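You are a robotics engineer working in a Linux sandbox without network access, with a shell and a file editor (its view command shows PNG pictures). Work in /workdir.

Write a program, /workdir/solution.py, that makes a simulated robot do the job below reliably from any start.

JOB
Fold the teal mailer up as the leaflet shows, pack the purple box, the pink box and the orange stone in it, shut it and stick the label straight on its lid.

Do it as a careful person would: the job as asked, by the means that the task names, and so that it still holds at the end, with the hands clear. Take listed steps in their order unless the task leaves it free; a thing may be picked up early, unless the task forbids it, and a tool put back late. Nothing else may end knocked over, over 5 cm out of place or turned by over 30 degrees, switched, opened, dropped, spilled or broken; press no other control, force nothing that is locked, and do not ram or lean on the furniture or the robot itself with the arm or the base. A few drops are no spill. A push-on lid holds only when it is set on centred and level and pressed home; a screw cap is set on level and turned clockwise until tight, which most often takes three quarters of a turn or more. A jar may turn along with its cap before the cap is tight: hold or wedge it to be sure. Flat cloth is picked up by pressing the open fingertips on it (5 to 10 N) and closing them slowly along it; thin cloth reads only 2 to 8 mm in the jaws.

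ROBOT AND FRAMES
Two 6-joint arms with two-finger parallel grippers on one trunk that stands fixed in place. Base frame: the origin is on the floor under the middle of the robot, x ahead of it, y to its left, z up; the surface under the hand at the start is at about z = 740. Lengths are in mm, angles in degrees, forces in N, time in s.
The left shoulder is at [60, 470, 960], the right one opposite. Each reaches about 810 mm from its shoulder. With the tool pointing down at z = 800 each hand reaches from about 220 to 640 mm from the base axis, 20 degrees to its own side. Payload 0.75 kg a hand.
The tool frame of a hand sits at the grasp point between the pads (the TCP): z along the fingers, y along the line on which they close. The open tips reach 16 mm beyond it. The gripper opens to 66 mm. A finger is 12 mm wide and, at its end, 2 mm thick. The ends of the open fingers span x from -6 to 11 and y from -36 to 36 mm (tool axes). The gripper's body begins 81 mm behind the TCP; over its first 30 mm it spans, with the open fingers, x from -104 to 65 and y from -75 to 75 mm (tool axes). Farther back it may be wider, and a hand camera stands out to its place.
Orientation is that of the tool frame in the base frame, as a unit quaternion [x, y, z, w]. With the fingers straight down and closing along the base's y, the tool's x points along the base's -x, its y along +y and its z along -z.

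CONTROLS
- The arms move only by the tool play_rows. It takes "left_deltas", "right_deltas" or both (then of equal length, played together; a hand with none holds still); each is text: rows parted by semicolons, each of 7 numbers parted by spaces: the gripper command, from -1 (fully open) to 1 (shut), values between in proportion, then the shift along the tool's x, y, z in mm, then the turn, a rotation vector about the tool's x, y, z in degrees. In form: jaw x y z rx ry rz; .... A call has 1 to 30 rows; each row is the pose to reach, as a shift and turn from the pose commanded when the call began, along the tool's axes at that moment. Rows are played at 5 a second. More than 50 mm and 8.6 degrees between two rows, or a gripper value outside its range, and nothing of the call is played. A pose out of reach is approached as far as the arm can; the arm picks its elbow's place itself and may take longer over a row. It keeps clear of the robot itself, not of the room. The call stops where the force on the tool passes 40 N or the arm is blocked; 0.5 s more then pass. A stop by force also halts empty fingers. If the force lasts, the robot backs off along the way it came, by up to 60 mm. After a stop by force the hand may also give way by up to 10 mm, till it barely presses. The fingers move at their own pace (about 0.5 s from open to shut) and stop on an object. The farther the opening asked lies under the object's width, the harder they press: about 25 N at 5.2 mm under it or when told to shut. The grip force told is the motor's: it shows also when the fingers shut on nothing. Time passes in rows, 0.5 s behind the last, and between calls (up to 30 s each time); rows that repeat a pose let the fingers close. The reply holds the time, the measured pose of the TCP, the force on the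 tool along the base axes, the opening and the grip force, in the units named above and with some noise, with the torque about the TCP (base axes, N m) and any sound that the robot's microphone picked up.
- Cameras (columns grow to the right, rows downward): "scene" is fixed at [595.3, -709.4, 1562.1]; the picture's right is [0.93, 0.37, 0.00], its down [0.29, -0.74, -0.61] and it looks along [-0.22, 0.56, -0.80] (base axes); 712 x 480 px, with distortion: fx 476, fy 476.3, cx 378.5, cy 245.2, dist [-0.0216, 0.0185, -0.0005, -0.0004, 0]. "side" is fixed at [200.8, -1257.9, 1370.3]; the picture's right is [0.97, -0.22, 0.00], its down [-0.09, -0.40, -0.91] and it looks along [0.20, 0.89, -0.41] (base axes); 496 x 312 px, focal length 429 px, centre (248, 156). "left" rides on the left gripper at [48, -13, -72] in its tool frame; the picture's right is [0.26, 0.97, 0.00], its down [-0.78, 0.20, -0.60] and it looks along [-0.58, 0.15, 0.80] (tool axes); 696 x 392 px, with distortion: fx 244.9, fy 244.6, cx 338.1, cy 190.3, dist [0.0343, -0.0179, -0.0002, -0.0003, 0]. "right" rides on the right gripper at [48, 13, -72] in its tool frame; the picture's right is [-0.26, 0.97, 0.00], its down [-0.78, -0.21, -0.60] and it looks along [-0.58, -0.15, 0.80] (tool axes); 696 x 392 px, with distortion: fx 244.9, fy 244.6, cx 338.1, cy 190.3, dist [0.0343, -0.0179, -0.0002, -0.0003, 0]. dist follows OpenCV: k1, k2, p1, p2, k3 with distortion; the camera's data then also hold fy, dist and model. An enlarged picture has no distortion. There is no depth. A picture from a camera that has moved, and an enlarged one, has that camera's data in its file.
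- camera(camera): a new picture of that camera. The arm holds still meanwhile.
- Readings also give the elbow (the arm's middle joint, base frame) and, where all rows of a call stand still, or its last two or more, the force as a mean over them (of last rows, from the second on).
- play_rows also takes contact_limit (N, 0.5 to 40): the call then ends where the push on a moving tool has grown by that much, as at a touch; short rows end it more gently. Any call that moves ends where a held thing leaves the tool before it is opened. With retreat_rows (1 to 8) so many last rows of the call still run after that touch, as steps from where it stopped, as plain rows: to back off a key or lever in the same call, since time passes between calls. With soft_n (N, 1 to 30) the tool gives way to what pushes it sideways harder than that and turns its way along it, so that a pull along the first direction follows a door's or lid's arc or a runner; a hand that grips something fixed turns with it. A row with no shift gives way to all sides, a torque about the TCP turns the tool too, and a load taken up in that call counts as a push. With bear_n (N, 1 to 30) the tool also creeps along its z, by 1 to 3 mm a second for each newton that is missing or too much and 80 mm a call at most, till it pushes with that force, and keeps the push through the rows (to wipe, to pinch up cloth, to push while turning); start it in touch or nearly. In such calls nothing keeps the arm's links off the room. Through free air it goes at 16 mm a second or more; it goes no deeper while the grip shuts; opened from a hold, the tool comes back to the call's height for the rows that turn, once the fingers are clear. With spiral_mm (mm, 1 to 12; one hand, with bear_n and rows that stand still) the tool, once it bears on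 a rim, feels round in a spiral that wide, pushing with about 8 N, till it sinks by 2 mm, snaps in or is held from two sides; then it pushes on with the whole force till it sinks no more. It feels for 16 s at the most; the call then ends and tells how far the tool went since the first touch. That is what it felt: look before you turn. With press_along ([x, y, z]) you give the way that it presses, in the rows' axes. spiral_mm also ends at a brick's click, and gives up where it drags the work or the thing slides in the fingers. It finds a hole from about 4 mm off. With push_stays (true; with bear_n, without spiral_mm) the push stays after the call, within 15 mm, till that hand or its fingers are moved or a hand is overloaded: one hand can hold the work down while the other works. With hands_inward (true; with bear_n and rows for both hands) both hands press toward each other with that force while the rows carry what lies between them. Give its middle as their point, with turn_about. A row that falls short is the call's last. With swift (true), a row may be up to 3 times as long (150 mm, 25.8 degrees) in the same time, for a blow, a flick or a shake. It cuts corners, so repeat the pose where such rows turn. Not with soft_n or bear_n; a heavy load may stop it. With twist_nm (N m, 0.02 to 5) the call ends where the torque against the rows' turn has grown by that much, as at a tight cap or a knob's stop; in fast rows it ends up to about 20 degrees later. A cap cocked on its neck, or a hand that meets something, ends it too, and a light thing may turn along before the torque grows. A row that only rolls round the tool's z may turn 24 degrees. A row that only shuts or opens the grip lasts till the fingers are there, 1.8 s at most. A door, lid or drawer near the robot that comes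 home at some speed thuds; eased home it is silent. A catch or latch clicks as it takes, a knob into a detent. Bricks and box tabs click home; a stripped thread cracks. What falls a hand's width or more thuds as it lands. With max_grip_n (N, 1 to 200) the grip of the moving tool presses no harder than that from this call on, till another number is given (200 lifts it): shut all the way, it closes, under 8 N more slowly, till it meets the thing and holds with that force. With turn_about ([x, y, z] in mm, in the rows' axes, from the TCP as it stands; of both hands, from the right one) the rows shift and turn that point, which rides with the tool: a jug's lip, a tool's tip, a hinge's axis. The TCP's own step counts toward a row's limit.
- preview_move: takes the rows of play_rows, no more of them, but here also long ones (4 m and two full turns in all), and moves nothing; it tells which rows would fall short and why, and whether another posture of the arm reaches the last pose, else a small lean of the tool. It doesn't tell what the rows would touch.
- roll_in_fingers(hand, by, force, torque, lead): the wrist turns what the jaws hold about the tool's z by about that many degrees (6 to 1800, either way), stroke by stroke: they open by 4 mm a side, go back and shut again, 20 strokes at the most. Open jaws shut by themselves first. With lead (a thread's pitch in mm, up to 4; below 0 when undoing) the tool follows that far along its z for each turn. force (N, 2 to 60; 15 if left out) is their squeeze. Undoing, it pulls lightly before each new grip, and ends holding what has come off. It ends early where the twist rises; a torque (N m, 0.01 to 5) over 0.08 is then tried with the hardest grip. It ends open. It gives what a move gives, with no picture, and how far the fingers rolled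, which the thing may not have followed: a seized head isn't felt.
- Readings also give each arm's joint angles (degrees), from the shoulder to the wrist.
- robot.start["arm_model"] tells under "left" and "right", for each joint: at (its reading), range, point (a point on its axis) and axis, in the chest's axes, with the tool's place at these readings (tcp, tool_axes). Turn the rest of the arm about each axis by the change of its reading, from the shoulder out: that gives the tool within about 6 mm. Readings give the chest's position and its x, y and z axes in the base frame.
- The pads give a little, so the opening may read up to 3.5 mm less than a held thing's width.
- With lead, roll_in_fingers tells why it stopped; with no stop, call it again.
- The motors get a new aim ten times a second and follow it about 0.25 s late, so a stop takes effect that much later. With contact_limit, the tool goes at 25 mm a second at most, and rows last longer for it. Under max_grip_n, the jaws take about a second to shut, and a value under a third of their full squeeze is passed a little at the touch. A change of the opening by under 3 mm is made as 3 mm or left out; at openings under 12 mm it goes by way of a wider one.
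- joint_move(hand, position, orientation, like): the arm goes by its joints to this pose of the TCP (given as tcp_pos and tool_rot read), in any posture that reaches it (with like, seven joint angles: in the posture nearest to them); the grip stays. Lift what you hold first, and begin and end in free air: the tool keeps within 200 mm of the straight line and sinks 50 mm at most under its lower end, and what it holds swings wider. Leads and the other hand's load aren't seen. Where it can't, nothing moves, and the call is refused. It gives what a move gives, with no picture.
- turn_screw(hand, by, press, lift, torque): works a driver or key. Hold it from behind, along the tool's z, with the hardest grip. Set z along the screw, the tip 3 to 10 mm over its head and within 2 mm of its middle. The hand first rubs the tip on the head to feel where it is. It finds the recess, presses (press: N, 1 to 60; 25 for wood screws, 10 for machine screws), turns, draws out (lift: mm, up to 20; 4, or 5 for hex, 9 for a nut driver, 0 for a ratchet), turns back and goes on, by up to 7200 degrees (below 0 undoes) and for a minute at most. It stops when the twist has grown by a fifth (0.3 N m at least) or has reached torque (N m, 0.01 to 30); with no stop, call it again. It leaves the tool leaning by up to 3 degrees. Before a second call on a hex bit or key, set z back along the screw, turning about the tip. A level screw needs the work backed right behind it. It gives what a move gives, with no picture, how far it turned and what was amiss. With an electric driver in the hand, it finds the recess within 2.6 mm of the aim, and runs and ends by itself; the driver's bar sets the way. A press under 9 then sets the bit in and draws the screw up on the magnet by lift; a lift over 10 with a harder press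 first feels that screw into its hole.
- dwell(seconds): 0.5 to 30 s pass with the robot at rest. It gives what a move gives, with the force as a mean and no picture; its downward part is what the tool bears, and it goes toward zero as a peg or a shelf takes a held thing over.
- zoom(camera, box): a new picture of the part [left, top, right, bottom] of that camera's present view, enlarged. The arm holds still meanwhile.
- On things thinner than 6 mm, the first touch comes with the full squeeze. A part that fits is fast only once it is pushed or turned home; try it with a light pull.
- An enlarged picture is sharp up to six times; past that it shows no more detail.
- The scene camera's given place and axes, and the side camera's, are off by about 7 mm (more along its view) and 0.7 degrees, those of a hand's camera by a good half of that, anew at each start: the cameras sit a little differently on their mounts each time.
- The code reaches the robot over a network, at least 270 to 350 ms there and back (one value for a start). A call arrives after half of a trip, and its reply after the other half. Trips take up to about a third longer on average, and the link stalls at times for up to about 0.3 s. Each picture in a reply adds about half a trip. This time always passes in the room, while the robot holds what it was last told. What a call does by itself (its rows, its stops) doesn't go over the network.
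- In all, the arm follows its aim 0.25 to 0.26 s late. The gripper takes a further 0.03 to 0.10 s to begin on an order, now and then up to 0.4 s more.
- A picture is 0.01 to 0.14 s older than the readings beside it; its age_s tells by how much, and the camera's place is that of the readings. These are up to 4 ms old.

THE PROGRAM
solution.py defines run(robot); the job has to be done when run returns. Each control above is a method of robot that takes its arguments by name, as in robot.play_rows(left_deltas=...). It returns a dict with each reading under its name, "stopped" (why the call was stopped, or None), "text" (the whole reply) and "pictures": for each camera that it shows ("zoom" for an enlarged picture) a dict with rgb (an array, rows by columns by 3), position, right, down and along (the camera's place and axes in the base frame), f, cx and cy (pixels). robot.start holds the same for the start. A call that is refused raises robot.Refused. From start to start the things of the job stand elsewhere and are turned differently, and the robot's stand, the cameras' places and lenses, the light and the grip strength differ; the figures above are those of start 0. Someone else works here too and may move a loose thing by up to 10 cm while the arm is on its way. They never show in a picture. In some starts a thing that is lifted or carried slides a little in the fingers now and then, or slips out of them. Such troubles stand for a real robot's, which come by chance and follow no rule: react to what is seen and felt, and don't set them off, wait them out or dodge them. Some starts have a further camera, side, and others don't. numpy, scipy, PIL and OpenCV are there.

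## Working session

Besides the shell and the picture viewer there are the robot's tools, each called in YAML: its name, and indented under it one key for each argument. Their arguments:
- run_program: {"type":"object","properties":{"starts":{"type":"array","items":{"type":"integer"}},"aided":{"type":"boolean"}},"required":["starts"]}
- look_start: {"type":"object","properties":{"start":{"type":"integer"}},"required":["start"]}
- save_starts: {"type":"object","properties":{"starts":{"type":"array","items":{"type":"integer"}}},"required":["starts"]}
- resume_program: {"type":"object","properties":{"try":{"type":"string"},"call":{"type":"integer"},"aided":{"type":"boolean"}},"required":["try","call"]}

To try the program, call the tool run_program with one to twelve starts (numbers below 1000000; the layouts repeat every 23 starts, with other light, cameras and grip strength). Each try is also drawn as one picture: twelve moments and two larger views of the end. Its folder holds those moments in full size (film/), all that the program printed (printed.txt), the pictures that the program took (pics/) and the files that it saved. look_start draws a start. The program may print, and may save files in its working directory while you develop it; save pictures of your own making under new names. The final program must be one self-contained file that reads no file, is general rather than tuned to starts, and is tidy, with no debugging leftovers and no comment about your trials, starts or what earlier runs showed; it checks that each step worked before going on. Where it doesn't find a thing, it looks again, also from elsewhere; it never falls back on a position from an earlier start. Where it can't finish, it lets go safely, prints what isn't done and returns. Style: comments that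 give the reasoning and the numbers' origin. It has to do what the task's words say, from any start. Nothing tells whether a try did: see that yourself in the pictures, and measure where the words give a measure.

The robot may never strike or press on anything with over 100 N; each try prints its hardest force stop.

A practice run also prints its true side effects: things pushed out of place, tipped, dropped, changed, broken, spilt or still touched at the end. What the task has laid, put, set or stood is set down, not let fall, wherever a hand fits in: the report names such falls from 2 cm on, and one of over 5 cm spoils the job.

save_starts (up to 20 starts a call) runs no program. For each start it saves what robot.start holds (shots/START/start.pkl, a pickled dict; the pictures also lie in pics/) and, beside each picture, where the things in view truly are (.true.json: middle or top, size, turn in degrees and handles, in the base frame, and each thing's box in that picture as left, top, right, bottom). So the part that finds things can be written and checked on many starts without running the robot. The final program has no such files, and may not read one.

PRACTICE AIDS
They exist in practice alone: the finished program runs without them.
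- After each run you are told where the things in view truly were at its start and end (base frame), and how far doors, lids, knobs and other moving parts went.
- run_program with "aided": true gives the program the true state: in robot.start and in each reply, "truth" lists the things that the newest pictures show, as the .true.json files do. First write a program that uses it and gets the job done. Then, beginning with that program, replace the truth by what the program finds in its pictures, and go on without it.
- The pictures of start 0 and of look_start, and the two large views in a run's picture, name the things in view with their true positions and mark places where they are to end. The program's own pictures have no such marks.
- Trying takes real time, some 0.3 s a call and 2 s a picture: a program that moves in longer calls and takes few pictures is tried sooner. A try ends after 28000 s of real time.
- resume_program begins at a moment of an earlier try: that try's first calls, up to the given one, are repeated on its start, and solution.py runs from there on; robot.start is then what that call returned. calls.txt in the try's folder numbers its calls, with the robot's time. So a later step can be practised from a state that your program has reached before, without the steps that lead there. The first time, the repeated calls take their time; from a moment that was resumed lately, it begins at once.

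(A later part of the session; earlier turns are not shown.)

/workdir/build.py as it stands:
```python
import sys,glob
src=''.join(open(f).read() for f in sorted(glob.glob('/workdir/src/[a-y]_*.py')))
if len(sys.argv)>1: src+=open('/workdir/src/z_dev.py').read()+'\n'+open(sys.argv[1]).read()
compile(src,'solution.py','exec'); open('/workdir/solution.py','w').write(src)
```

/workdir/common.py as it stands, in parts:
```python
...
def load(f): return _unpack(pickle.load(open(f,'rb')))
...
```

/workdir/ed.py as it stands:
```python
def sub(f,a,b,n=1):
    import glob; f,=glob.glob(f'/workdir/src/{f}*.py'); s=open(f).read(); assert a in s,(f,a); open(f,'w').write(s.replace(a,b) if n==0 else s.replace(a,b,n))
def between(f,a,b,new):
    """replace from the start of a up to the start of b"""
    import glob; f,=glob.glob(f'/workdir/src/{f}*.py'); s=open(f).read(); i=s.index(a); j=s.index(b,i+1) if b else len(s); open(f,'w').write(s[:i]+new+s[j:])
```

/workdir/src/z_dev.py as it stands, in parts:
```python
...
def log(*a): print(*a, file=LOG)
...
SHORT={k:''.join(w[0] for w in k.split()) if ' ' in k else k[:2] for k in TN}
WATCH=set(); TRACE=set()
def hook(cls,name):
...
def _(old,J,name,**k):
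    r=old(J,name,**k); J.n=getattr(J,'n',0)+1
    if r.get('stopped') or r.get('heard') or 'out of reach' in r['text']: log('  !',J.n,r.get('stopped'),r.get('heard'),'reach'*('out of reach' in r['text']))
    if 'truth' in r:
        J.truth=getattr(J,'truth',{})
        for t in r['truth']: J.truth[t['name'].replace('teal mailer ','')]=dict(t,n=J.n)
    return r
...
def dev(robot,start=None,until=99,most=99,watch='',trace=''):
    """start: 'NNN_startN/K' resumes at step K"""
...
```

```bash
cd /workdir && cat src/a_base.py
```

```text
import itertools
import re
from functools import partial

import cv2
import numpy as np
from scipy.optimize import least_squares
from scipy.spatial import ConvexHull
from scipy.spatial.transform import Rotation

TABLE = 740.0
SIDES = ("left", "right")
UP = np.array([0.0, 0.0, 1.0])
SHUT, OPEN = 1.0, -1.0


class Trouble(Exception):
    """A step has not worked."""


# ---------------------------------------------------------------- geometry

def vec(*v):
    return np.array(v, float)


def unit(v):
    v = np.asarray(v, float)
    return v / (np.linalg.norm(v) + 1e-12)


def cross(a, b):
    return np.array([a[1] * b[2] - a[2] * b[1], a[2] * b[0] - a[0] * b[2], a[0] * b[1] - a[1] * b[0]])


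def sind(a):
    return np.sin(np.radians(a))


def cosd(a):
    return np.cos(np.radians(a))


def wrap(a, period=360.0):
    return (a + period / 2) % period - period / 2


def turned(v):
    """Rotation matrix of a rotation vector in degrees."""
    return cv2.Rodrigues(np.radians(np.asarray(v, float)))[0]


def turn_of(R):
    """Rotation vector, in degrees, of a rotation matrix."""
    return Rotation.from_matrix(R).as_rotvec(degrees=True)


def about_z(a):
    return turned([0, 0, a])


def nearest_rotation(M):
    u, _, v = np.linalg.svd(M)
    return u @ v


def tool_axes(z, y):
    """Tool orientation with the fingers along z that close as nearly along y as they can."""
    z = unit(z)
    y = unit(np.asarray(y, float) - z * np.dot(y, z))
    return np.column_stack([cross(y, z), y, z])


def jaw_for(opening):
    return float(np.clip(1 - opening / 33.0, -1, 1))


# ---------------------------------------------------------------- arms

TIP = vec(2.3, 0, 16)            # the middle of the fingertips' ends in the tool frame
JOINTS = [0, 1, 3, 4, 5, 6]      # of the seven angles that are read, the third is a dummy

# What lies between the motors' readings and the true hand, and how large it may be (one sigma):
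# joint zeros, play taken up by the load, play taken up by the last motion, the arm's foot
# (shift, turn), and the camera's seat on the hand (shift, turn).
ZERO, LOAD_PLAY, MOVE_PLAY, FOOT, SEAT = slice(0, 6), slice(6, 12), slice(12, 18), slice(18, 24), slice(24, 30)
ERROR_SIGMA = vec(1.5, 1.5, 1.5, 2.5, 3, 3, 0.01, 0.01, 0.01, 0.4, 0.4, 0.4, 0.3, 0.1, 0.1, 0.2, 0.2, 0.2,
                  10, 10, 10, 0.3, 0.3, 0.5, 4, 4, 4, 0.4, 0.4, 0.4)


# How hard each joint pushes per radian that it is held off its command (N m), from the force readings.
STIFFNESS = vec(60, 270, 260, 20, 70, 20)
# A joint comes to rest this many degrees off its command: SAG for each N m of the arm's weight on it, and
# FRICTION, with 0.06 more for each N m, against its last motion. Fitted to readings after free moves.
SAG = vec(0, 0.134, 0.135, 0.7, 0.4, 0)
FRICTION = vec(0.11, 0.3, 0.25, 0.13, 0.22, 0.17)


def other_side(side):
    return SIDES[side == "left"]


class Arm:
    """One arm's kinematics, its calibration, and what was last commanded and read."""

    def __init__(self, side, start):
        self.side = side
        self.sign = 1 if side == "left" else -1
        model = start["arm_model"][side]
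        chest = np.array(start["chest position"], float)
        self.home = np.array(model["at"], float)[JOINTS]
        self.points = np.array(model["point"], float)[JOINTS] + chest
        self.axes = np.array([unit(a) for a in np.array(model["axis"], float)[JOINTS]])
        self.limits = np.array(model["range"], float)[JOINTS] + [3, -3]
        self.home_tcp = np.array(model["tcp"], float) + chest
        self.home_axes = nearest_rotation(np.array(model["tool_axes"], float).T)
        self.error = np.zeros(30)
        self.way = np.zeros(6)                   # the direction in which each joint last moved
        self.extra_lead = np.zeros((2, 6))       # learnt on top of sag and friction, moving down and moving up
        self.q = self.home.copy()
        self.take(start)
        self.command = (self.tcp, self.tcp_axes)
        self.q_command = self.q.copy()
        self.q_aim = self.q.copy()
        self.jaw = jaw_for(self.opening)
        self.lens = vec(48.2, -12.8 * self.sign, -72.3)      # the hand camera in the tool frame
        self.lens_axes = nearest_rotation(np.array([[0.2564, -0.7758, -0.5765], [0.9665, 0.2058, 0.153], [0, -0.5965, 0.8026]]))
        if side == "right":
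            self.lens_axes = np.diag([1, -1, 1]) @ self.lens_axes @ np.diag([-1, 1, 1])

    def chain(self, q):
        """TCP, tool axes, and each joint's point and axis."""
        R, t = np.eye(3), np.zeros(3)
        points, axes = np.empty((6, 3)), np.empty((6, 3))
        for i in range(6):
            points[i], axes[i] = R @ self.points[i] + t, R @ self.axes[i]
            R = R @ turned(self.axes[i] * (q[i] - self.home[i]))
            t = points[i] - R @ self.points[i]
        return R @ self.home_tcp + t, R @ self.home_axes, points, axes

    def load_signs(self, q):
        """Which way the hand's weight pushes each joint (a soft sign of its torque)."""
        tcp, R, points, axes = self.chain(q)
        centre = tcp - 110 * R[:, 2] - 10 * R[:, 0]
        return np.tanh((np.cross(centre - points, -UP) * axes).sum(1) / 12)

    def lead(self, q, way):
        """How far the command has to lie beyond the joint angles q, for joints that move this way."""
        tcp, R, points, axes = self.chain(q)
        # Upper arm, forearm and hand: the last joint that carries each, its weight in N, and its middle.
        parts = ((1, 8, (points[1] + points[2]) / 2), (2, 8, (points[2] + points[4]) / 2), (5, 10, tcp - R @ vec(10, 0, 110)))
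        torque = sum((np.cross(middle - points, -UP) * axes).sum(1) * weight / 1000 * (np.arange(6) <= last) for last, weight, middle in parts)
        return way * (FRICTION + 0.06 * np.abs(torque)) - SAG * torque + np.where(way > 0, self.extra_lead[1], self.extra_lead[0])

    def true_pose(self, q, error=None, way=None, load=None):
        e = self.error if error is None else error
        way = self.way if way is None else way
        load = self.load_signs(q) if load is None else load
        tcp, R = self.chain(q + e[ZERO] + e[LOAD_PLAY] * load - e[MOVE_PLAY] * way)[:2]
        foot = turned(e[FOOT][3:])
        return self.points[0] + foot @ (tcp - self.points[0]) + e[FOOT][:3], foot @ R

    def solve(self, tcp, R, q):
        """Joint angles near q at which the readings would give this pose, and the miss in mm."""
        q = np.array(q, float)
        for _ in range(40):
            t, Q, points, axes = self.chain(q)
            miss = np.r_[tcp - t, 200 * cv2.Rodrigues(R @ Q.T)[0].ravel()]
            if np.abs(miss).max() < 0.05:
                break
            J = np.vstack([np.cross(axes, t - points).T, 200 * axes.T])
            step = np.degrees(np.linalg.solve(J.T @ J + 20 * np.eye(6), J.T @ miss))
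            before, q = q, np.clip(q + step * min(1, 20 / np.abs(step).max()), *self.limits.T)
            if np.abs(q - before).max() < 0.002:
                break
        return q, float(np.linalg.norm(miss))

    def solve_true(self, tcp, R, q):
        """Readings near q at which the hand truly has this pose."""
        e = self.error
        foot = turned(e[FOOT][3:])
        tcp = self.points[0] + foot.T @ (tcp - e[FOOT][:3] - self.points[0])
        q, miss = self.solve(tcp, foot.T @ R, q + e[ZERO])
        return q - e[ZERO] - e[LOAD_PLAY] * self.load_signs(q), miss

    def take(self, reply):
        side = self.side
        self.tcp = np.array(reply[side + "_tcp_pos"], float)
        self.tcp_axes = Rotation.from_quat(reply[side + "_tool_rot"]).as_matrix()
        self.force = np.array(reply[side + "_ft_force"], float)
        self.opening = float(reply[side + "_opening"])
        # The pose is read more finely than the joint angles are.
        q = self.solve(self.tcp, self.tcp_axes, np.array(reply[side + "_joint angles"], float)[JOINTS])[0]
        self.way = np.clip(self.way + (q - self.q) / 0.3 * (np.abs(q - self.q) > 0.06), -1, 1)
        self.q = q

    def camera_pose(self, q, error=None, way=None, load=None):
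        seat = (self.error if error is None else error)[SEAT]
        tcp, R = self.true_pose(q, error, way, load)
        return tcp + R @ (self.lens + seat[:3]), R @ turned(seat[3:]) @ self.lens_axes

    def tip(self):
        """Where the point between the fingertips truly is, and the tool's axes."""
        tcp, R = self.true_pose(self.q)
        return tcp + R @ TIP, R

    def aim(self):
        """Where the fingertips were last sent."""
        tcp, R = self.true_pose(self.q_aim, way=np.zeros(6))
        return tcp + R @ TIP, R

    def posture(self, tip, R, q=None):
        return self.solve_true(tip - R @ TIP, R, self.q if q is None else q)

    def postures(self, stations):
        """Joint angles for many stations at once, in closed form, and the room (mm) left to the arm's limits.

        The shoulder, elbow and wrist bend in one upright plane, and the wrist's three axes meet in a point."""
        tcp, R0, (_, shoulder, elbow, _, wrist, _), _ = self.chain(vec(0, 0, 90, 0, 0, 0))
        a, b = np.linalg.norm(elbow - shoulder), np.linalg.norm(wrist - elbow)
        crook = np.arctan2(*(elbow - shoulder)[::2])
        R = np.array([s[1] for s in stations])
        x, y, h = (np.array([s[0] for s in stations]) - R @ (TIP + R0.T @ (tcp - wrist)) - self.error[FOOT][:3] - shoulder).T
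        span = np.sqrt(x * x + y * y + h * h)
        bend = np.arccos(np.clip((span ** 2 - a * a - b * b) / (2 * a * b), -1, 1))
        heading, upper = np.arctan2(y, x), np.arctan2(np.hypot(x, y), h) - np.arctan2(b * np.sin(bend), a + b * np.cos(bend))
        forearm = Rotation.from_euler("ZY", np.c_[heading, upper + bend - np.pi / 2])
        hand = (forearm.inv() * Rotation.from_matrix(R @ R0.T)).as_euler("XYX")
        mirror = vec(-self.sign, 1, 1, -self.sign, 1, -self.sign)
        q = np.degrees(np.c_[heading, upper - crook, bend + crook, hand]) * mirror - self.error[ZERO]
        # A degree at a joint counts as 3 mm. The wrist must stay bent, or its two rolling joints would spin.
        room = 3 * np.minimum(np.minimum(q - self.limits[:, 0], self.limits[:, 1] - q)[:, [0, 1, 3, 4, 5]].min(1), q[:, 4] - 10)
        return q, np.minimum(room, np.minimum(a + b - 4 - span, span - 170))

    def pushing(self, station, force):
        """The station to aim at so that the tips, held back at this one, push with the force."""
        q = self.posture(*station[:2], self.q_aim)[0]
        tcp, R, points, axes = self.chain(q)
        bend = np.degrees(np.cross(axes, tcp + R @ TIP - points) @ force / 1000 / STIFFNESS)
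        tcp, R = self.true_pose(np.clip(q + bend, *(self.limits + [3, -3]).T), way=np.zeros(6))
        return (tcp + R @ TIP, R) + tuple(station[2:])


class Rig:
    """The robot, moved in true fingertip poses."""

    def __init__(self, robot):
        self.robot = robot
        self.arms = {side: Arm(side, robot.start) for side in SIDES}
        self.reply = robot.start
        self.load = None         # what a hand is carrying, as a solid about its fingertips
        self.clicks = 0

    def call(self, name, **arguments):
        self.reply = getattr(self.robot, name)(**arguments)
        if "left_tcp_pos" in self.reply:
            for arm in self.arms.values():
                arm.take(self.reply)
        self.clicks += str(self.reply.get("heard")).count("click")
        return self.reply

    def joint_path(self, arm, stations, step, turn, glide):
        """Joint angles and jaw, row by row, through stations (tip, axes[, jaw]) on straight lines.

        The jaw takes its new value as the hand sets out for a station, or glides to it on the way."""
        (tip, R), q, jaw, rows = arm.aim(), arm.q_aim, arm.jaw, []
        for station in stations:
            goal, Q = np.asarray(station[0], float), station[1]
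            before, jaw = jaw, station[2] if len(station) > 2 else jaw
            swing, spread = turn_of(R.T @ Q), (jaw - before) * glide
            n = max(1, int(np.ceil(max(np.linalg.norm(goal - tip) / step, np.linalg.norm(swing) / turn, 33 * abs(spread) / step) - 0.01)))
            for f in np.arange(1, n + 1) / n:
                q, miss = arm.posture(tip + (goal - tip) * f, R @ turned(swing * f), q)
                if miss > 6:
                    raise Trouble(f"the {arm.side} hand cannot reach {np.round(goal)}")
                rows.append((q, jaw - spread * (1 - f)))
            tip, R = goal, Q
        return rows

    def go(self, side, stations, step=30.0, turn=6.0, settle=False, glide=False, **options):
        """Lead a hand's fingertips through stations."""
        self.play(side, self.joint_path(self.arms[side], stations, step, turn, glide), settle, **options)

    def anchor(self, side):
        """Rows count from the last command, which no reading tells. In free air a move by the joints sets it anew."""
        arm = self.arms[side]
        tcp, R = arm.command
        like = np.zeros(7)
        like[JOINTS] = arm.q_command
        try:
            self.call("joint_move", hand=side, position=tcp.tolist(), orientation=Rotation.from_matrix(R).as_quat().tolist(), like=like.tolist())
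        except self.robot.Refused:
            pass

    def play(self, side, path, settle=False, from_reading=False, free=True, **options):
        """Play a joint path, leading each joint by what its friction will cost. In free air that lead is learnt on."""
        arm, commands = self.arms[side], []
        last = arm.q - arm.error[MOVE_PLAY] * arm.way if from_reading else arm.q_aim
        lead, way, run = arm.q_command - last, np.zeros(6), np.zeros(6)
        for q, jaw in path:
            change = q - last
            moving = np.abs(change) > 0.06
            run = np.where(moving, np.where(np.sign(change) == way, run, 0) + np.abs(change), run)
            way = np.where(moving, np.sign(change), way)
            last = np.where(moving, q, last)
            lead = np.where(moving, arm.lead(q, way) + arm.error[MOVE_PLAY] * way, lead)
            commands.append((q, last + lead, jaw))
        self.send(arm, commands, options)
        if free:
            way *= run > 1.5
            surprise = np.clip(arm.q_command - arm.q - arm.lead(arm.q, way), -0.5, 0.5)
            arm.extra_lead += 0.12 * surprise * np.array([way < 0, way > 0])
        if settle and np.linalg.norm(arm.tip()[0] - arm.aim()[0]) > 1.2:
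            self.play(side, path[-1:], from_reading=True)

    @staticmethod
    def within_limits(arm, commands):
        """Rows as (aim, command, jaw, TCP, axes), split where a step would pass 50 mm or 8.6 degrees."""
        rows = [(arm.q_aim, arm.q_command, arm.jaw, *arm.command)]
        for aim, command, jaw in commands:
            old_aim, old, _, old_tcp, old_R = rows[-1]
            tcp, R = arm.chain(command)[:2]
            swing = turn_of(old_R.T @ R)
            parts = int(np.ceil(max(1, np.linalg.norm(tcp - old_tcp) / 44, np.linalg.norm(swing) / 7.6)))
            rows += [(old_aim + f * (aim - old_aim), old + f * (command - old), jaw, old_tcp + f * (tcp - old_tcp), old_R @ turned(f * swing))
                     for f in np.arange(1, parts + 1) / parts]
        return rows[1:]

    def send(self, arm, commands, options):
        """Play rows of (aim, command, jaw), 30 at a call."""
        other = self.arms[other_side(arm.side)]
        resting = (other.q_aim, other.q_command, other.jaw)
        while commands:
            rows, (tcp, R) = self.within_limits(arm, commands), arm.command
            text = "; ".join(" ".join(f"{v:.3f}" for v in np.r_[jaw, R.T @ (p - tcp), turn_of(R.T @ Q)]) for _, _, jaw, p, Q in rows[:30])
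            arm.q_aim, arm.q_command, arm.jaw, *arm.command = rows[:30][-1]
            reply = self.call("play_rows", **{arm.side + "_deltas": text}, **options)
            short = [each for each in self.arms.values() if reply["stopped"] or f"{each.side} hand out of reach" in reply["text"]]
            for each in short:
                # The robot has set its command back to where the tool was, and the arm has sagged from there.
                each.q_aim, each.q_command = each.q.copy(), each.q + each.lead(each.q, np.zeros(6))
                each.command = each.chain(each.q_command)[:2]
                self.anchor(each.side)
            # Card that slides between half-open jaws counts as a lost load. That is no reason to stop.
            slipped = re.search(r"stopped in row (\d+)[^:]*: the held thing left", reply["text"])
            if short and (self.load or not slipped):
                raise Trouble(f"the {arm.side} arm stopped short: {reply['stopped'] or 'out of reach'}")
            if slipped:
                self.send(other, [resting], {})
            commands = [row[:3] for row in rows[min(int(slipped[1]), len(rows) - 1) if slipped else 30:]]
```

```bash
cd /workdir && cat src/d_shape.py src/g_carry.py
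```

```text
# ---------------------------------------------------------------- keeping the hands clear

class Solid:
    """A convex body, given as rings of four corners each."""

    def __init__(self, rings):
        rings = np.array(rings, float)
        self.planes = np.unique(ConvexHull(rings.reshape(-1, 3)).equations.round(4), axis=0)
        edges = [(r[k], r[k - 1]) for r in rings for k in range(4)] + [(a[k], b[k]) for a, b in zip(rings, rings[1:]) for k in range(4)]
        self.points = np.unique(np.vstack([np.linspace(a, b, int(np.linalg.norm(b - a) / 22) + 2) for a, b in edges]).round(2), axis=0)

    def distance(self, points):
        return (points @ self.planes[:, :3].T + self.planes[:, 3]).max(1)


def block(middle, axes, size):
    return Solid([[middle + axes @ (vec(a, b, c) * size / 2) for a, b in ((-1, -1), (1, -1), (1, 1), (-1, 1))] for c in (-1, 1)])


class Thing:
    """A block that stands level: its middle, the heading of its first side, and its size."""

    def __init__(self, middle, yaw, size):
        self.middle, self.yaw, self.size = np.array(middle, float), yaw, np.array(size, float)
        self.axes = about_z(yaw)
        self.solid = block(self.middle, self.axes, self.size)

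    def gap(self, points):
        """How near the points come, seen from above."""
        return (np.abs((points - self.middle) @ self.axes) - self.size / 2)[:, :2].max(1).min()


def hand_part(*sections):
    """From rectangular sections: depth behind the fingertips, x from, x to, y from, y to."""
    return Solid([[(x0, y0, -d), (x1, y0, -d), (x1, y1, -d), (x0, y1, -d)] for d, x0, x1, y0, y1 in sections])


# Measured on pictures of the gripper; the origin is the point between the fingertips' ends.
FINGER = hand_part((0, -4.8, 4.9, 0, 2.2), (30, -16, 14, 0, 14), (65, -28, 28, 0, 25), (90, -28, 28, 0, 25))
PALM = (hand_part((88, -32, 28, -75, 75), (125, -32, 28, -75, 75)),       # rail
        hand_part((125, -37, 33, -35, 35), (245, -37, 33, -35, 35)),      # motor and wrist
        hand_part((86, 28, 64, -26, 26), (122, 28, 64, -26, 26)),         # the camera in use
        hand_part((100, -114, -32, -26, 26), (165, -114, -32, -26, 26)))  # the stalk opposite
PALM_POINTS = np.vstack([part.points for part in PALM])


def hand_points(station):
    """Points on the palm and on the fingers of a hand at this station."""
    tip, R, jaw = station
    finger = FINGER.points + (0, 16.5 * (1 - jaw), 0)
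    return PALM_POINTS @ R.T + tip, np.vstack([finger, finger * (1, -1, 1)]) @ R.T + tip


def hand_distance(station, points, fingers=True):
    """How near the points come to the hand, or to its palm alone."""
    tip, R, jaw = station
    local = (points - tip) @ R
    local = local[(np.abs(local - (-25, 0, -120)) < (140, 125, 175)).all(1)]
    if not len(local):
        return 50.0
    parts = [part.distance(local).min() for part in PALM]
    if fingers:
        parts.append(FINGER.distance(np.c_[local[:, 0], np.abs(local[:, 1]) - 16.5 * (1 - jaw), local[:, 2]]).min())
    return min(parts)


def hands_apart(a, b):
    """The gap between two hands at these stations, less 4 mm as their shapes are only sampled."""
    return min(hand_distance(a, np.vstack(hand_points(b))), hand_distance(b, np.vstack(hand_points(a)))) - 4


def plate_distance(points):
    """The plate that carries the arms ends at x = 175 and is 833 high."""
    return np.maximum(points[:, 0] - 175, points[:, 2] - 833).min()


class Surroundings:
    """What a hand has to keep clear of: the table, the robot's own plate, things, card that stands up, the other hand."""

    def __init__(self, things, mailers, touched=(), others=(), load=None):
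        self.things, self.others, self.load = things, others, load
        card = np.unique(np.vstack([card_points(m, [name for name in PANELS if name not in touched or name == "floor"]) for m in mailers]).round(1), axis=0)
        self.points = np.vstack([card[card[:, 2] > TABLE + 8]] + [thing.points for thing in things])

    def clearance(self, station):
        palm, fingers = hand_points(station)
        hand = np.vstack([palm, fingers])
        gaps = [palm[:, 2].min() - TABLE - CARD, plate_distance(hand), hand_distance(station, self.points)]
        gaps += [thing.distance(hand).min() for thing in self.things]
        gaps += [hands_apart(station, other) for other in self.others]
        if self.load:
            tip, R = station[:2]
            gaps += [self.load.distance((self.points - tip) @ R).min(), plate_distance(self.load.points @ R.T + tip)]
            gaps += [thing.distance(self.load.points @ R.T + tip).min() for thing in self.things]
        return min(gaps)


def some(stations, count=5):
    return [stations[k] for k in np.unique(np.linspace(0, len(stations) - 1, count).round().astype(int))]


def cheapest(plans):
    """Of plans that begin with their cost."""
    return min(plans, key=lambda plan: plan[0], default=(np.inf, None, None, None))


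def leaning(out, lean, slant=0.0, roll=0.0):
    """Tool axes: the fingers down and closing along out, the wrist leaning towards out, then slanted round it."""
    return turned(out * slant) @ tool_axes(-UP * cosd(lean) - out * sind(lean), out) @ about_z(roll)


def low_corner(R, width=2.2):
    """How far a fingertip's lowest corner lies under its middle."""
    return 5 * abs(R[2, 0]) + width * abs(R[2, 1])


def backed(station, distance, jaw=None):
    """The station drawn back along the fingers."""
    return station[0] - distance * station[1][:, 2], station[1], station[2] if jaw is None else jaw


def raised(station, height):
    return (station[0] + UP * height,) + tuple(station[1:])


class Hands(Rig):
    """The robot, choosing among ways to hold its hands and finding paths between them.

    A station is the place of the fingertips, the tool's axes and the jaw. A way is a cost and a list of stations."""

    def __init__(self, robot):
        super().__init__(robot)
        self.mailer = None
        self.things = {}         # what else stands on the table, by name

    def station(self, side):
        return self.arms[side].aim() + (self.arms[side].jaw,)

    def around(self, side, touched=(), mailers=None, others=None):
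        others = [self.station(other_side(side))] if others is None else others
        things = [thing.solid for name, thing in self.things.items() if name not in touched]
        return Surroundings(things, mailers or [self.mailer or Mailer(400, 0, -90)], touched, others, self.load)

    def rank(self, side, ways, around, count=1, wanted=20):
        """The cheapest ways, once tight reach and a clearance of less than wanted (mm) are charged for."""
        arm, reached, found = self.arms[side], [], []
        for cost, stations in ways:
            q, room = arm.postures(stations)
            # Between stations that are near each other the hand goes straight, so no joint may swing round.
            near = np.linalg.norm(np.diff([s[0] for s in stations], axis=0), axis=1) < 90
            if room.min() > 0 and np.abs(np.diff(q, axis=0))[near].max(initial=0) < 100:
                reached.append((cost + max(0, 30 - room.min()) ** 2 / 30 + np.abs(q[:, 5]).max() / 60, len(reached), stations, q))
        for cost, _, stations, q in sorted(reached):
            if len(found) >= count and cost >= found[count - 1][0]:
                break
            gap = wanted
            for station, angles in zip(some(stations), some(q)):
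                if gap > 3:
                    # The robot shuns its plate by its own readings, which are a little off.
                    tcp, R = arm.chain(angles)[:2]
                    gap = min(gap, around.clearance(station), plate_distance(np.vstack(hand_points((tcp + R @ TIP, R, station[2])))) - 3)
            if gap > 3:
                found = sorted(found + [(cost + (wanted - gap) ** 2 / 6, stations)], key=lambda f: f[0])
        return found[:count]

    def best(self, side, ways, around, wanted=20):
        return (self.rank(side, ways, around, 1, wanted) or [(np.inf, None)])[0]

    def choose(self, side, ways, around, purpose):
        stations = self.best(side, ways, around)[1]
        if stations is None:
            raise Trouble(f"the {side} hand has no room to {purpose}")
        return stations

    def either(self, ways, touched, mailer=None, wanted=20):
        """The cost, the hand and the stations of the cheapest way that either hand has alone."""
        ways = list(ways)
        plans = {side: self.best(side, ways, self.around(side, touched, [mailer or self.mailer], []), wanted) for side in SIDES}
        return cheapest((cost, side, stations) for side, (cost, stations) in plans.items())

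    def pair(self, side, ways, touched, helps, held, mailers):
        """The cost, the hand and its stations, and the other hand's, which stays at the end of its way to help.

        Loose goods are left out of account, as they can be put aside."""
        works = self.rank(side, ways, self.around(side, [*touched, *GOODS], mailers[:1], []), 20)
        holds = self.rank(other_side(side), helps, self.around(other_side(side), [*held, *GOODS], mailers, []), 300) if works else []
        found = (np.inf, side, None, None)
        for (cost, work), (more, hold) in itertools.product(works, holds):
            gap = 20
            for a, b in itertools.product(some(work)[::-1], hold[::-1]) if cost + more < found[0] else ():
                gap = min(gap, hands_apart(a, b))
                if gap <= 3:
                    break
            else:
                found = cheapest([found, (cost + more + (20 - gap) ** 2 / 6, side, work, hold)])
        return found

    def travel(self, side, goal, settle=False):
        """Go from one free place to another by the joints, over whatever stands between."""
        arm, around, start = self.arms[side], self.around(side), self.station(side)
        enough = min(25, around.clearance(start) - 2, around.clearance(goal) - 2)
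        paths = []
        for height in (0, 40, 80, 130, 190, 250):
            ends = []
            for tip, R, jaw in (start, goal):
                above = [(tip + UP * height + unit((arm.points[1] - tip) * (1, 1, 0)) * back, R, jaw) for back in range(0, height + 1, 20)]
                ends.append(above[np.argmax(np.minimum(arm.postures(above)[1], 3))])
            q = arm.postures([start] + ends + [goal])[0]
            rows = []
            for a, b, jaw in zip(q, q[1:], (start[2], goal[2], goal[2])):
                count = int(np.ceil(np.abs((b - a) / (3, 3, 4, 7, 6, 7)).max() + 1e-6))
                rows += [(a + (b - a) * f, jaw) for f in np.arange(1, count + 1) / count]
            poses = [arm.true_pose(q, way=np.zeros(6)) + (jaw,) for q, jaw in rows[::2]]
            paths.append((min(around.clearance((tcp + R @ TIP, R, jaw)) for tcp, R, jaw in poses), rows))
            if paths[-1][0] >= enough:
                break
        rows = max(paths, key=lambda path: path[0])[1]
        rows[-1] = (arm.posture(*goal[:2], rows[-1][0])[0], goal[2])
        self.play(side, rows, settle)

    def rest(self, side):
        """The hand's station beside the work, high and out of the way."""
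        return vec(300, 400 * self.arms[side].sign, 1000), tool_axes(-UP, vec(0, 1, 0)), OPEN

    def park(self, side):
        if np.linalg.norm(self.station(side)[0] - self.rest(side)[0]) > 5:
            self.travel(side, self.rest(side))

    def approach(self, side, stations):
        """Bring a hand to the first of its stations, after sending the other aside if that one is near any."""
        other = self.station(other_side(side))
        if min(np.linalg.norm(other[0] - s[0]) for s in stations) < 330:
            self.park(other_side(side))
        self.travel(side, stations[0])


# ---------------------------------------------------------------- holding and moving the mailer

TAGS = {"L": -1, "R": 1}
TAG_OF = {"left": "L", "right": "R"}
PIVOT = vec(0, 55, 0)        # the middle of the flat blank


def side_panels(tag):
    """All that makes up a finished side wall."""
    return branch("outer " + tag) + ["front ear " + tag, "back ear " + tag]


def carried(station, name, before, after):
    """The station of a hand that holds this panel, once the mailer has moved or folded."""
    (R, t), (Q, u) = before.frames()[name], after.frames()[name]
    return u + Q @ R.T @ (station[0] - t), Q @ R.T @ station[1], SHUT


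def pinch_ways(mailer, name):
    """Ways to take an upright panel from above, 18 mm under its top edge, with the pads in its plane."""
    Q = mailer.frames()[name][0]
    normal, down = Q[:, 2], -Q @ PANELS[name][2]
    spots = [(x, -92) for x in (-60, -28, 28, 60)] if name == "front" else [(TAGS[name[-1]] * 122, 80)]
    for spot, slant, roll in itertools.product(spots, (0, -15, 15, -30, 30), (0, 180)):
        station = (mailer.on(name, *spot), turned(normal * slant) @ tool_axes(down, normal) @ about_z(roll), jaw_for(40))
        yield abs(slant) / 8, [backed(station, 55), station]


def wall_ways(mailer, tag):
    """Ways to take a finished side wall from above."""
    s = TAGS[tag]
    for along, slant, roll in itertools.product((-10, -25), (16, 8, 24), (0, 180)):
        station = (mailer.at(s * 90, along, 36), leaning(s * mailer.axes[:, 0], 0, s * slant, roll), jaw_for(40))
        yield abs(slant - 16) / 4 + abs(along) / 10, [backed(station, 55), station]


def handles(mailer):
    """What the mailer can be pulled along by: the panels that the hand touches there, and the ways to take hold."""
    if mailer.angles["lid"] > 45:
        return []
    walls = [(side_panels(tag), wall_ways(mailer, tag)) for tag in TAGS if mailer.angles["inner " + tag] > 75]
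    return walls or [([name], pinch_ways(mailer, name)) for name in ("front", "back ear L", "back ear R") if mailer.angles[name] > 55]


def routes(start, goal):
    """Ways to slide the mailer, shortest first: straight, or by way of a spot where it turns. Yields the mailer at every 15 mm."""
    first, last, turn = start.at(*PIVOT)[:2], goal.at(*PIVOT)[:2], wrap(goal.yaw - start.yaw)
    found = []
    for swing in (turn, turn - 360 * np.sign(turn)):
        found.append([(*first, 0), (*last, swing)])
        for x, y, early, late in itertools.product(range(380, 540, 30), range(-120, 300, 30), (0, 0.3), (1, 0.7)):
            found.append([(*first, 0), (x, y, early * swing), (x, y, late * swing), (*last, swing)])

    def lengths(corners):
        return np.linalg.norm(np.diff(corners, axis=0) * (1, 1, 3), axis=1)      # a degree moves the blank's rim by some 3 mm

    for corners in sorted(found, key=lambda corners: lengths(corners).sum()):
        marks = np.r_[0, np.cumsum(lengths(corners) + 1e-6)]
        places = np.column_stack([np.interp(np.linspace(0, marks[-1], int(marks[-1] / 15) + 2), marks, c) for c in np.transpose(corners)])
        yield [start.copy(x=x - dx, y=y - dy, yaw=start.yaw + swing) for x, y, swing in places for dx, dy, _ in [about_z(start.yaw + swing) @ PIVOT]]


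class Mover(Porter):
    def take_hold(self, side, above, station, thickest=6):
        """Pinch card. One layer reads about 2 mm in the jaws, a finished side wall 9."""
        self.travel(side, above)
        self.go(side, [station], step=15, settle=True)
        self.go(side, [station[:2] + (SHUT,)] * 4, max_grip_n=200)
        if not 1.0 < self.arms[side].opening < thickest:
            raise Trouble(f"the {side} hand has not got hold of the card")

    def bear_down(self, side, force):
        """The arms give 4 mm for each newton sideways, so a hand holds the mailer by pressing it on the table."""
        arm = self.arms[side]
        self.go(side, [arm.pushing(arm.tip() + (arm.jaw,), -force * UP)], step=5, free=False)

    def let_go(self, side, distance=55):
        station = self.arms[side].tip() + (SHUT,)
        self.go(side, [station] + [backed(station, 0, jaw_for(40))] * 2 + [backed(station, distance, jaw_for(40))], step=20)

    def press(self, side, stations, force=-15 * UP):
        above, station = stations
        self.travel(side, above)
        self.go(side, [raised(station, 8)])
        self.go(side, [station, self.arms[side].pushing(station, force)], step=4, free=False)

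    def lift_off(self, side):
        tip, R = self.arms[side].tip()
        self.go(side, [(tip, R), (tip + UP * 80, R)], free=False)

    def leeway(self, mailer):
        """How far the mailer stays from what must not be moved, and from tipping off the table."""
        points = card_points(mailer)
        fixed = [thing.solid.distance(points).min() for name, thing in self.things.items() if name not in GOODS]
        return min(plate_distance(points), self.on_table(mailer.at(0, 30, 0)) - 50, *fixed)

    def route(self, goal):
        ends = min(self.leeway(self.mailer), self.leeway(goal)) - 3
        for wanted in (min(25, ends), min(10, ends)):
            for route in routes(self.mailer, goal):
                if all(self.leeway(mailer) > wanted for mailer in some(route, 7) + route):
                    return route
        raise Trouble("there is no room to move the mailer")

    def plan_leg(self, side, route):
        """The hold with which this hand gets the mailer farthest along the route."""
        start, ways = route[0], []
        for touched, holds in handles(start):
            for cost, (above, grip) in self.rank(side, holds, self.around(side, [*touched, *GOODS], others=[]), 20):
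                path = [(mailer.at(*start.local(grip[0])), about_z(mailer.yaw - start.yaw) @ grip[1], SHUT) for mailer in route[1:]]
                ways += [(cost + 8 * (len(path) - end) + 30 * (end < len(path)), [above, grip] + path[:end]) for end in range(1, len(path) + 1)]
        cost, stations = self.best(side, ways, self.around(side, [*PANELS, *GOODS], others=[]))
        return cost, side, stations

    def carry(self, goal):
        """Slide the mailer to the goal, changing hands as often as the wrists need."""
        for _ in range(6):
            route = self.route(goal)
            _, side, stations = cheapest(self.plan_leg(side, route) for side in SIDES)
            if stations is None:
                raise Trouble("the hands get no hold of the mailer")
            self.clear(np.vstack([card_points(mailer) for mailer in route]))
            above, grip, *path = stations
            self.approach(side, stations)
            self.take_hold(side, above, grip, 12)
            self.go(side, [raised(station[:2], 6) for station in [grip] + path] + path[-1:], step=15, turn=5, free=False)
            self.mailer = route[len(path)]
            self.let_go(side)
            self.locate()
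            if np.hypot(goal.x - self.mailer.x, goal.y - self.mailer.y) + 3 * abs(wrap(goal.yaw - self.mailer.yaw)) < 20:
                return
        raise Trouble("the mailer does not get to where it is wanted")

    def better_place(self, plan, cost):
        """A place where the plan costs so much less than here that the move is worth it, or None."""
        places = []
        for x, y, yaw in itertools.product((355, 380, 405, 430), range(-90, 240, 30), (-78, -90, -102)):
            place = self.mailer.copy(x=x, y=y, yaw=yaw)
            leeway = self.leeway(place)
            if leeway > 10 and self.on_table(card_points(place, ["floor"])) > 5:
                # Off the middle, the farther arm reaches best when the lid is turned a little its way.
                places.append((abs(x - WORKPLACE.x) / 5 + abs(y - WORKPLACE.y) / 12 + abs(yaw + 90 + y / 15) / 1.2 + max(0, 60 - leeway) / 3, place))
        found = []
        for prior, place in sorted(places, key=lambda p: p[0]):
            total = prior + plan(place)[0]
            if np.isfinite(total):
                found.append((total, place))
            if len(found) >= 8:
                break
        total, place = cheapest(found)[:2]
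        return place if total + 15 < cost else None

    def staged(self, plan, purpose, easy=1000):
        """A plan's outcome, less its cost. Unless it is easy where the mailer lies, the mailer is first slid to a better place."""
        found = plan(self.mailer)
        goal = self.better_place(plan, found[0]) if found[0] > easy and handles(self.mailer) else None
        if goal:
            self.carry(goal)
            found = plan(self.mailer)
        if np.isinf(found[0]):
            raise Trouble(f"the hands have no room to {purpose}")
        return found[1:]
```

```bash
cd /workdir && ls runs/091_start0 && grep -n "TROUBLE\|  !\|STEP" runs/091_start0/log.txt | head -30; sed -n 99,103p runs/091_start0/calls.txt | cut -c1-700; echo; grep -n "TROUBLE\|  !\|STEP" runs/091_start1/log.txt | head -30;  sed -n 124,127p runs/091_start1/calls.txt | cut -c1-700
```

```text
calls.txt
ck_0.pkl
ck_1.pkl
ck_2.pkl
film
film.png
log.txt
pics
plays.pkl
printed.txt
s
solution.py
v
1:STEP 0 @0 finding the things t=0 cpu=0
4:STEP 1 @52 folding up a first ear t=135 cpu=14
14:STEP 2 @93 folding the front t=0 cpu=19
17:  ! 101 None None reach
19:  TROUBLE 102 the right arm stopped short: out of reach ['crease', 'hoist_under', 'go', 'play', 'send']
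23:  ! 119 None None reach
25:  TROUBLE 120 the right arm stopped short: out of reach ['crease', 'hoist_under', 'go', 'play', 'send']
99 265.6 s play_rows
100 266.6 s play_rows
101 268.3 s play_rows
102 269.4 s joint_move
103 269.7 s camera

1:STEP 0 @0 finding the things t=0 cpu=0
4:STEP 1 @52 folding up a first ear t=136 cpu=14
11:STEP 2 @80 folding the front t=0 cpu=16
24:STEP 3 @116 folding the front ear L t=0 cpu=21
26:  ! 125 None None reach
27:  TROUBLE 126 the left arm stopped short: out of reach ['crease', 'push_round', 'go', 'play', 'send']
30:  ! 145 None None reach
31:  TROUBLE 146 the left arm stopped short: out of reach ['crease', 'push_round', 'go', 'play', 'send']
124 329.8 s play_rows
125 331.3 s play_rows
126 332.4 s joint_move
127 332.7 s camera
```

```bash
cd /workdir && cat common.py && cat src/k_job.py && cat L
```

```text
import pickle,sys,glob,os,subprocess,time
_cwd=os.getcwd(); os.chdir('/tmp')
exec(compile(''.join(open(f).read() for f in sorted(glob.glob('/workdir/src/[a-z]_*.py'))),'sol','exec')); os.chdir(_cwd); LOG=sys.stdout; DRY=True
T=pickle.load(open('/workdir/truths.pkl','rb'))
def load(f): return _unpack(pickle.load(open(f,'rb')))
def sheet(ims,cols,w=None):
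    ims=[np.nan_to_num(i).clip(0,255).astype(np.uint8) for i in ims]; ims=[np.dstack([i]*3) if i.ndim==2 else i for i in ims]
    h0,w0=ims[0].shape[:2]; w=w or w0; h=h0*w//w0
    ims=[cv2.resize(i,(w,h),interpolation=cv2.INTER_AREA) for i in ims]; ims+=[ims[0]*0]*(-len(ims)%cols)
    cv2.imwrite('/workdir/m.png',np.vstack([np.hstack(ims[k:k+cols]) for k in range(0,len(ims),cols)])[...,::-1])
def drawn(v,m):
    im=v.rgb.copy()
    for n,(R,t) in m.frames().items(): cv2.polylines(im,[np.round(np.clip(v.project(np.c_[PANELS[n][3],np.zeros(len(PANELS[n][3]))]@R.T+t),-2000,2000)*8).astype(np.int32)],True,(255,0,0),1,cv2.LINE_AA,3)
    return im
class Still:
    Refused=RuntimeError; start=pickle.load(open('/workdir/shots/22/start.pkl','rb'))
def ideal():
    J=Job(Still()); J.table=(vec(190,-600),vec(800,500))
    for s,a in J.arms.items():
        a.q=a.q_aim=a.posture(*J.rest(s)[:2],a.postures([J.rest(s)])[0][0])[0]
    return J
def fmt(v): return f"{'--' if np.isinf(v) else int(v):>4}"
ROOMS=pickle.load(open('/workdir/rooms2.pkl','rb'))
def layout(L):
    J=ideal(); t=T[L]; m=t['teal mailer']; J.mailer=Mailer(*m['centre'][:2],m['yaw']); mid,near,far=ROOMS[L]; J.table=(vec(*near),vec(800,far))
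    J.things={n:Thing(t[n]['centre'],t[n]['yaw']+90*('stone' in n),s) for n,s in GOODS.items()}
    l=J.things['label']=Thing((*t['label']['centre'][:2],FEED-3),t['label']['yaw'],(*LABEL,8)); J.things['feeder']=feeder_of(l)
    foot=vec(mid[0]-88,mid[1],TABLE); lf=Thing((*mid,872),-90,(426,200,265))
    lf.solid=Solid([[foot+lf.axes@vec(*c,z) for c in oblong(213,y,188)] for y,z in ((-12,0),(122,268))]); J.things['leaflet']=lf
    return J
def plan_view(J,extra=(),k=0.6):
    im=np.full((int(750*k),int(1300*k),3),255,np.uint8); P=lambda p: np.round(np.c_[(600-p[:,1])*k,(880-p[:,0])*k]).astype(np.int32)
    n,f=J.table; cv2.polylines(im,[P(np.array([n,(n[0],f[1]),f,(f[0],n[1])]))],True,(150,150,150))
    for nm,t in J.things.items(): cv2.polylines(im,[cv2.convexHull(P(t.solid.points))],True,(255,120,0) if nm in GOODS else (0,0,0),2)
    for m in [J.mailer,*extra]:
        for nm,(R,t) in m.frames().items(): cv2.polylines(im,[P(np.c_[PANELS[nm][3],np.zeros(len(PANELS[nm][3]))]@R.T+t)],True,(0,150,150) if m is J.mailer else (0,0,255))
    return im


# ---------------------------------------------------------------- the job

class Job(Labeller):
    def plan_finish(self, mailer):
        """The cost of all the work on the lid and the label."""
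        total = 0
        for side in ("right", "left"):
            total += self.plan_wing(mailer, side)[0] if total < np.inf else 0
            mailer = mailer.folded({"wing " + TAG_OF[side]: 92})
        for plan, shape in ((lambda m: self.plan_lid(m, flap_ways), {}), (lambda m: self.plan_lid(m, shut_ways), {"flap": 52}),
                            (self.plan_label, {"lid": 88, "flap": 90})):
            total += plan(mailer.folded(shape))[0] if total < np.inf else 0
        return total,

    def place_tray(self):
        """Best is a place that suits the rest of the job too, so that the packed box need not be moved again."""
        def plan(mailer):
            cost = self.plan_packing(mailer)
            return cost + (min(self.plan_finish(mailer)[0], 220) if cost < np.inf else 0),

        self.staged(plan, "pack the box", 200)

    def steps(self):
        """What is done, how, and which creases have to be measured anew if it goes wrong."""
        steps = [("finding the things", self.survey, None),
                 ("folding up a first ear", self.make_handle, ["back ear L", "back ear R"])]
        steps += [(f"folding the {name}", partial(self.crease, name), [name])
                  for name in ("front", "front ear L", "front ear R", "back ear L", "back ear R", "outer L", "outer R")]
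        steps += [("fetching the goods", self.fetch, []),
                  ("raising the walls and rolling the sides", self.build_tray, ["back", *branch("outer L"), *branch("outer R")]),
                  ("placing the tray", self.place_tray, [])]
        steps += [(f"packing the {name}", partial(self.pack, name), []) for name in BERTHS]
        steps += [("placing the packed tray", partial(self.staged, self.plan_finish, "finish the box", 190), [])]
        steps += [(f"folding the lid's {side} wing", partial(self.fold_wing, side), ["wing " + TAG_OF[side]]) for side in ("right", "left")]
        return steps + [("folding the flap", self.fold_flap, ["flap"]), ("shutting the lid", self.shut, ["lid", "flap"]),
                        ("laying the label on the lid", self.lay_label, []), ("pressing the label on", self.smooth, [])]

    def withdraw(self):
        """Set down what is carried, let go, and take both hands up and aside."""
        for side, arm in self.arms.items():
            tip, R = arm.tip()
            try:
                if self.load and arm.jaw == SHUT and arm.opening > 10:
                    self.go(side, [(vec(*tip[:2], TABLE + 6), R)], step=10, free=False, contact_limit=12)
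            except Trouble:
                pass         # it has touched down
        self.load = None
        for side, arm in self.arms.items():
            here = arm.tip() + (jaw_for(arm.opening + 20 * (arm.opening > 1)),)
            try:
                if here[0][2] < TABLE + 230:
                    self.go(side, [here] * 3 + [backed(here, 50), raised(backed(here, 50), 30)], step=12, free=False, max_grip_n=200)
            except Trouble:
                pass         # it is as far back as it reaches
        for side in SIDES:
            try:
                self.park(side)
            except Trouble:
                pass         # it stays where it was stopped

    def attempt(self, words, step, creases):
        """Do a step, trying up to four times. Returns whether it has worked."""
        for count in range(4):
            try:
                if count and creases is not None:
                    self.locate(*creases)
                step()
                return True
            except (Trouble, self.robot.Refused) as trouble:
                print(f"While {words}: {trouble}.")
                self.withdraw()
        return False


def run(robot):
    job = Job(robot)
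    steps = job.steps()
    for k, step in enumerate(steps):
        if not job.attempt(*step):
            print("Not done:", "; ".join(words for words, _, _ in steps[k:]) + ".")
            return
    job.withdraw()
    print("The mailer is folded, packed, shut and labelled.")
#!/bin/bash
# last run: log + montage of snaps
d=$(ls -d /workdir/runs/* | tail -1); echo $d; cat $d/log.txt | cut -c1-${W:-330}; tail -5 $d/printed.txt
ls $d/s/*.png >/dev/null 2>&1 && python3 /workdir/mont.py ${1:-4} ${2:-400} $d/s/*.png
```

```bash
cd /workdir && cat > /tmp/e.py <<'E'
from ed import *
sub('z_',"""    r=old(J,name,**k); J.n=getattr(J,'n',0)+1
""","""    if name=='play_rows' and PREVIEW and sys._getframe(5).f_code.co_name in PREVIEW:
        p=J.robot.preview_move(**{a:b for a,b in k.items() if 'deltas' in a}); J.n+=1; log('  preview',J.n,p['text'][:600])
    r=old(J,name,**k); J.n=getattr(J,'n',0)+1
    if 'out of reach' in r['text']: log('  reach:',r['text'][:300],{s:(a.q.round(),a.q_aim.round()) for s,a in J.arms.items()})
""")
sub('z_',"WATCH=set(); TRACE=set()","WATCH=set(); TRACE=set(); PREVIEW=set()")
E
PYTHONPATH=. python3 /tmp/e.py; cat > x.py <<'E'
def run(robot):
    PREVIEW.update(['hoist_under','push_round','go','_'])
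    dev(robot, start='091_start0/2', most=1, trace='sweep hoist_under roll')
E
python3 build.py x.py; python3 - <<'E'
import pickle
s=pickle.load(open('/workdir/shots/22/start.pkl','rb'))
print(s['arm_model']['right']['range'], s['arm_model']['left']['range'])
E
```

```text
[[-175.0, 175.0], [-104.0, 70.0], [0.0, 0.0], [2.0, 178.0], [-175.0, 175.0], [-105.0, 126.0], [-175.0, 175.0]] [[-175.0, 175.0], [-104.0, 70.0], [0.0, 0.0], [2.0, 178.0], [-175.0, 175.0], [-105.0, 126.0], [-175.0, 175.0]]
```

resume_program:
  try: "091_start0"
  call: 93
  aided: true

```text
start 0: the program ran to its end; ended at 315 s after 26 calls; force stops 0; side effects: none; picture: runs/092_start0/film.png
truly, at the start (base frame, mm): teal mailer middle [381.0, 49.0, 741.0], turned -98.0 degrees; purple box middle [580.0, 199.0, 748.0], turned 20.0 degrees; teal mailer inside top [385.0, 48.0, 743.0], turned -98.0 degrees; pink box middle [355.0, -234.0, 748.0], turned 34.0 degrees; orange stone middle [581.0, -182.0, 749.0], turned 150.0 degrees; label middle [453.0, -355.0, 815.0], turned -90.0 degrees; teal mailer front wall middle [301.0, 59.0, 741.0], turned to -0.0 degrees (shut 90.0, open 0.0); teal mailer left front ear middle [316.0, 171.0, 741.0], turned to -0.0 degrees (shut 90.0, open 0.0); teal mailer left outer wall middle [397.0, 170.0, 741.0], turned to -0.0 degrees (shut 90.0, open 0.0); teal mailer back wall middle [462.0, 38.0, 741.0], turned to -0.0 degrees (shut 90.0, open 0.0); teal mailer right front ear middle [287.0, -53.0, 741.0], turned to -0.0 degrees (shut 90.0, open 0.0); teal mailer right outer wall middle [365.0, -73.0, 741.0], turned to -0.0 degrees (shut 90.0, open 0.0); teal mailer left wall top middle [401.0, 202.0, 741.0], turned to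 0.0 degrees (shut 90.0, open 0.0); teal mailer left back ear middle [475.0, 150.0, 741.0], turned to 0.0 degrees (shut 90.0, open 0.0); teal mailer right inner wall middle [357.0, -136.0, 741.0], turned to 0.0 degrees (shut 90.0, open 0.0); teal mailer right wall top middle [361.0, -105.0, 741.0], turned to 0.0 degrees (shut 90.0, open 0.0)
truly, at the end (base frame, mm): teal mailer middle [386.0, 50.0, 742.0], turned -95.0 degrees; purple box middle [615.0, 289.0, 748.0], turned 0.0 degrees; teal mailer inside top [390.0, 49.0, 743.0], turned -95.0 degrees; pink box middle [355.0, -234.0, 748.0], turned 34.0 degrees; orange stone middle [581.0, -182.0, 749.0], turned 150.0 degrees; label middle [453.0, -355.0, 815.0], turned -90.0 degrees; teal mailer right front ear middle [308.0, -56.0, 765.0], turned to -0.0 degrees (shut 90.0, open 0.0); teal mailer left front ear middle [329.0, 168.0, 765.0], turned to 0.0 degrees (shut 90.0, open 0.0); teal mailer right wall top middle [371.0, -104.0, 742.0], turned to -0.0 degrees (shut 90.0, open 0.0); teal mailer front wall middle [318.0, 56.0, 766.0], turned to 57.2 degrees (shut 90.0, open 0.0); teal mailer right outer wall middle [374.0, -72.0, 742.0], turned to 0.0 degrees (shut 90.0, open 0.0); teal mailer right inner wall middle [368.0, -136.0, 742.0], turned to -0.0 degrees (shut 90.0, open 0.0); teal mailer left outer wall middle [397.0, 172.0, 742.0], turned to 0.8 degrees (shut 90.0, open 0.0); teal mailer left wall top middle [400.0, 204.0, 742.0], turned to 0.4 degrees (shut 90.0, open 0.0); teal mailer left inner wall middle [403.0, 235.0, 743.0], turned to 0.2 degrees (shut 90.0, open 0.0); teal mailer right back ear middle [455.0, -70.0, 742.0], turned to 0.0 degrees (shut 90.0, open 0.0)
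truly, parts that move: teal mailer front wall turns from 90 (shut) to 0 (open) degrees: -0 at the start, -0 to 113.9 on the way, 57.2 at the end; teal mailer left front ear turns from 90 (shut) to 0 (open) degrees: -0 at the start, -0 to -0 on the way, 0 at the end; teal mailer left outer wall turns from 90 (shut) to 0 (open) degrees: -0 at the start, -0 to 2.1 on the way, 0.8 at the end; teal mailer back wall turns from 90 (shut) to 0 (open) degrees: -0 at the start, -0 to 3.2 on the way, 0 at the end; teal mailer right front ear turns from 90 (shut) to 0 (open) degrees: -0 at the start, -0 to -0 on the way, -0 at the end; teal mailer right outer wall turns from 90 (shut) to 0 (open) degrees: -0 at the start, -0 to -0 on the way, 0 at the end; teal mailer left wall top turns from 90 (shut) to 0 (open) degrees: 0 at the start, 0 to 0.4 on the way, 0.4 at the end; teal mailer left back ear turns from 90 (shut) to 0 (open) degrees: 0 at the start, 0 to 161.3 on the way, 83.5 at the end
While folding the front: the front has not stayed up.
```

```bash
cd /workdir && W=420 ./L 2 500; cat runs/091_start0/log.txt | sed -n 14,22p | cut -c1-250
```

```text
/workdir/runs/092_start0
STEP 2 @95 folding the front t=243 cpu=1
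    95 plan fold the front 62r
    101 hoist_under5 l A [-91.9  81.8  48. ] B [-90.1  81.8  48. ] lag [ 1.1 -0.6  0.7] F [-4. -7.  1.] o 1.8 24.9
    102 hoist_under6 r A [  63.  -119.9    8.2] B [ 68.6 -58.2  30.1] lag [ 0.6 -0.1  1.4] F [-0.  1.  3.] o 65.7 0.2
    103 hoist_under7 r A [  62.4 -104.6    8.2] B [ 68.3 -42.9  29.9] lag [ 0.1 -0.6  1.3] F [ 4. -1.  2.] o 65.7 0.0
    104 hoist_under8 l A [-93.7  80.   33.2] B [-91.9  80.   33.3] lag [-0.7  0.8  0.5] F [ 4.  7. -2.] o 1.8 24.9
    109 sweep5 r A [  62.5 -102.4    6.2] B [ 67.3 -40.5  28.5] lag [ -4.  -11.2  -1.5] F [ 1. -5. -2.] o 66.0 1.2
    110 sweep6 r A [61.7 29.1 56.6] B [ 56.9 -33.1  35.1] lag [ -8.6 -13.7   5.6] F [ 3. -6.  6.] o 66.0 0.8
    111 sweep10 r A [ 60.6 -75.3 105.6] B [ 66.5 -13.6 127.3] lag [-1.   1.5  3.2] F [-1. -0. -2.] o 65.7 0.1
    117 loc (387,42,-96) d5 e(1.0,-7.9,-1.1) 439:0.90 fr58/57 beL90/84
  TROUBLE 117 the front has not stayed up ['crease']
While folding the front: the front has not stayed up.
STEP 2 @93 folding the front t=0 cpu=19
    93 plan fold the front 62r
    100 hoist_under5 l A [-92.1  81.1  45.3] B [-90.3  81.1  45.3] lag [ 0.6 -0.1 -0. ] F [-5. -7.  1.] o 1.8 24.9
  ! 101 None None reach
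    102 hoist_under6 r A [  64.7 -119.8    8.6] B [ 70.2 -58.1  30.5] lag [ 0.6 -0.1 -0.4] F [ 1.  0. -2.] o 65.7 0.0
  TROUBLE 102 the right arm stopped short: out of reach ['crease', 'hoist_under', 'go', 'play', 'send']
    112 loc (382,42,-98) d2 e(0.7,-7.4,-0.4) 497:0.93 beL89/84
    112 plan fold the front 63r
    118 hoist_under5 l A [-93.1  82.   46.9] B [-91.3  82.   46.9] lag [-0.3 -1.2 -0.3] F [-4. -6.  0.] o 1.8 25.1
```

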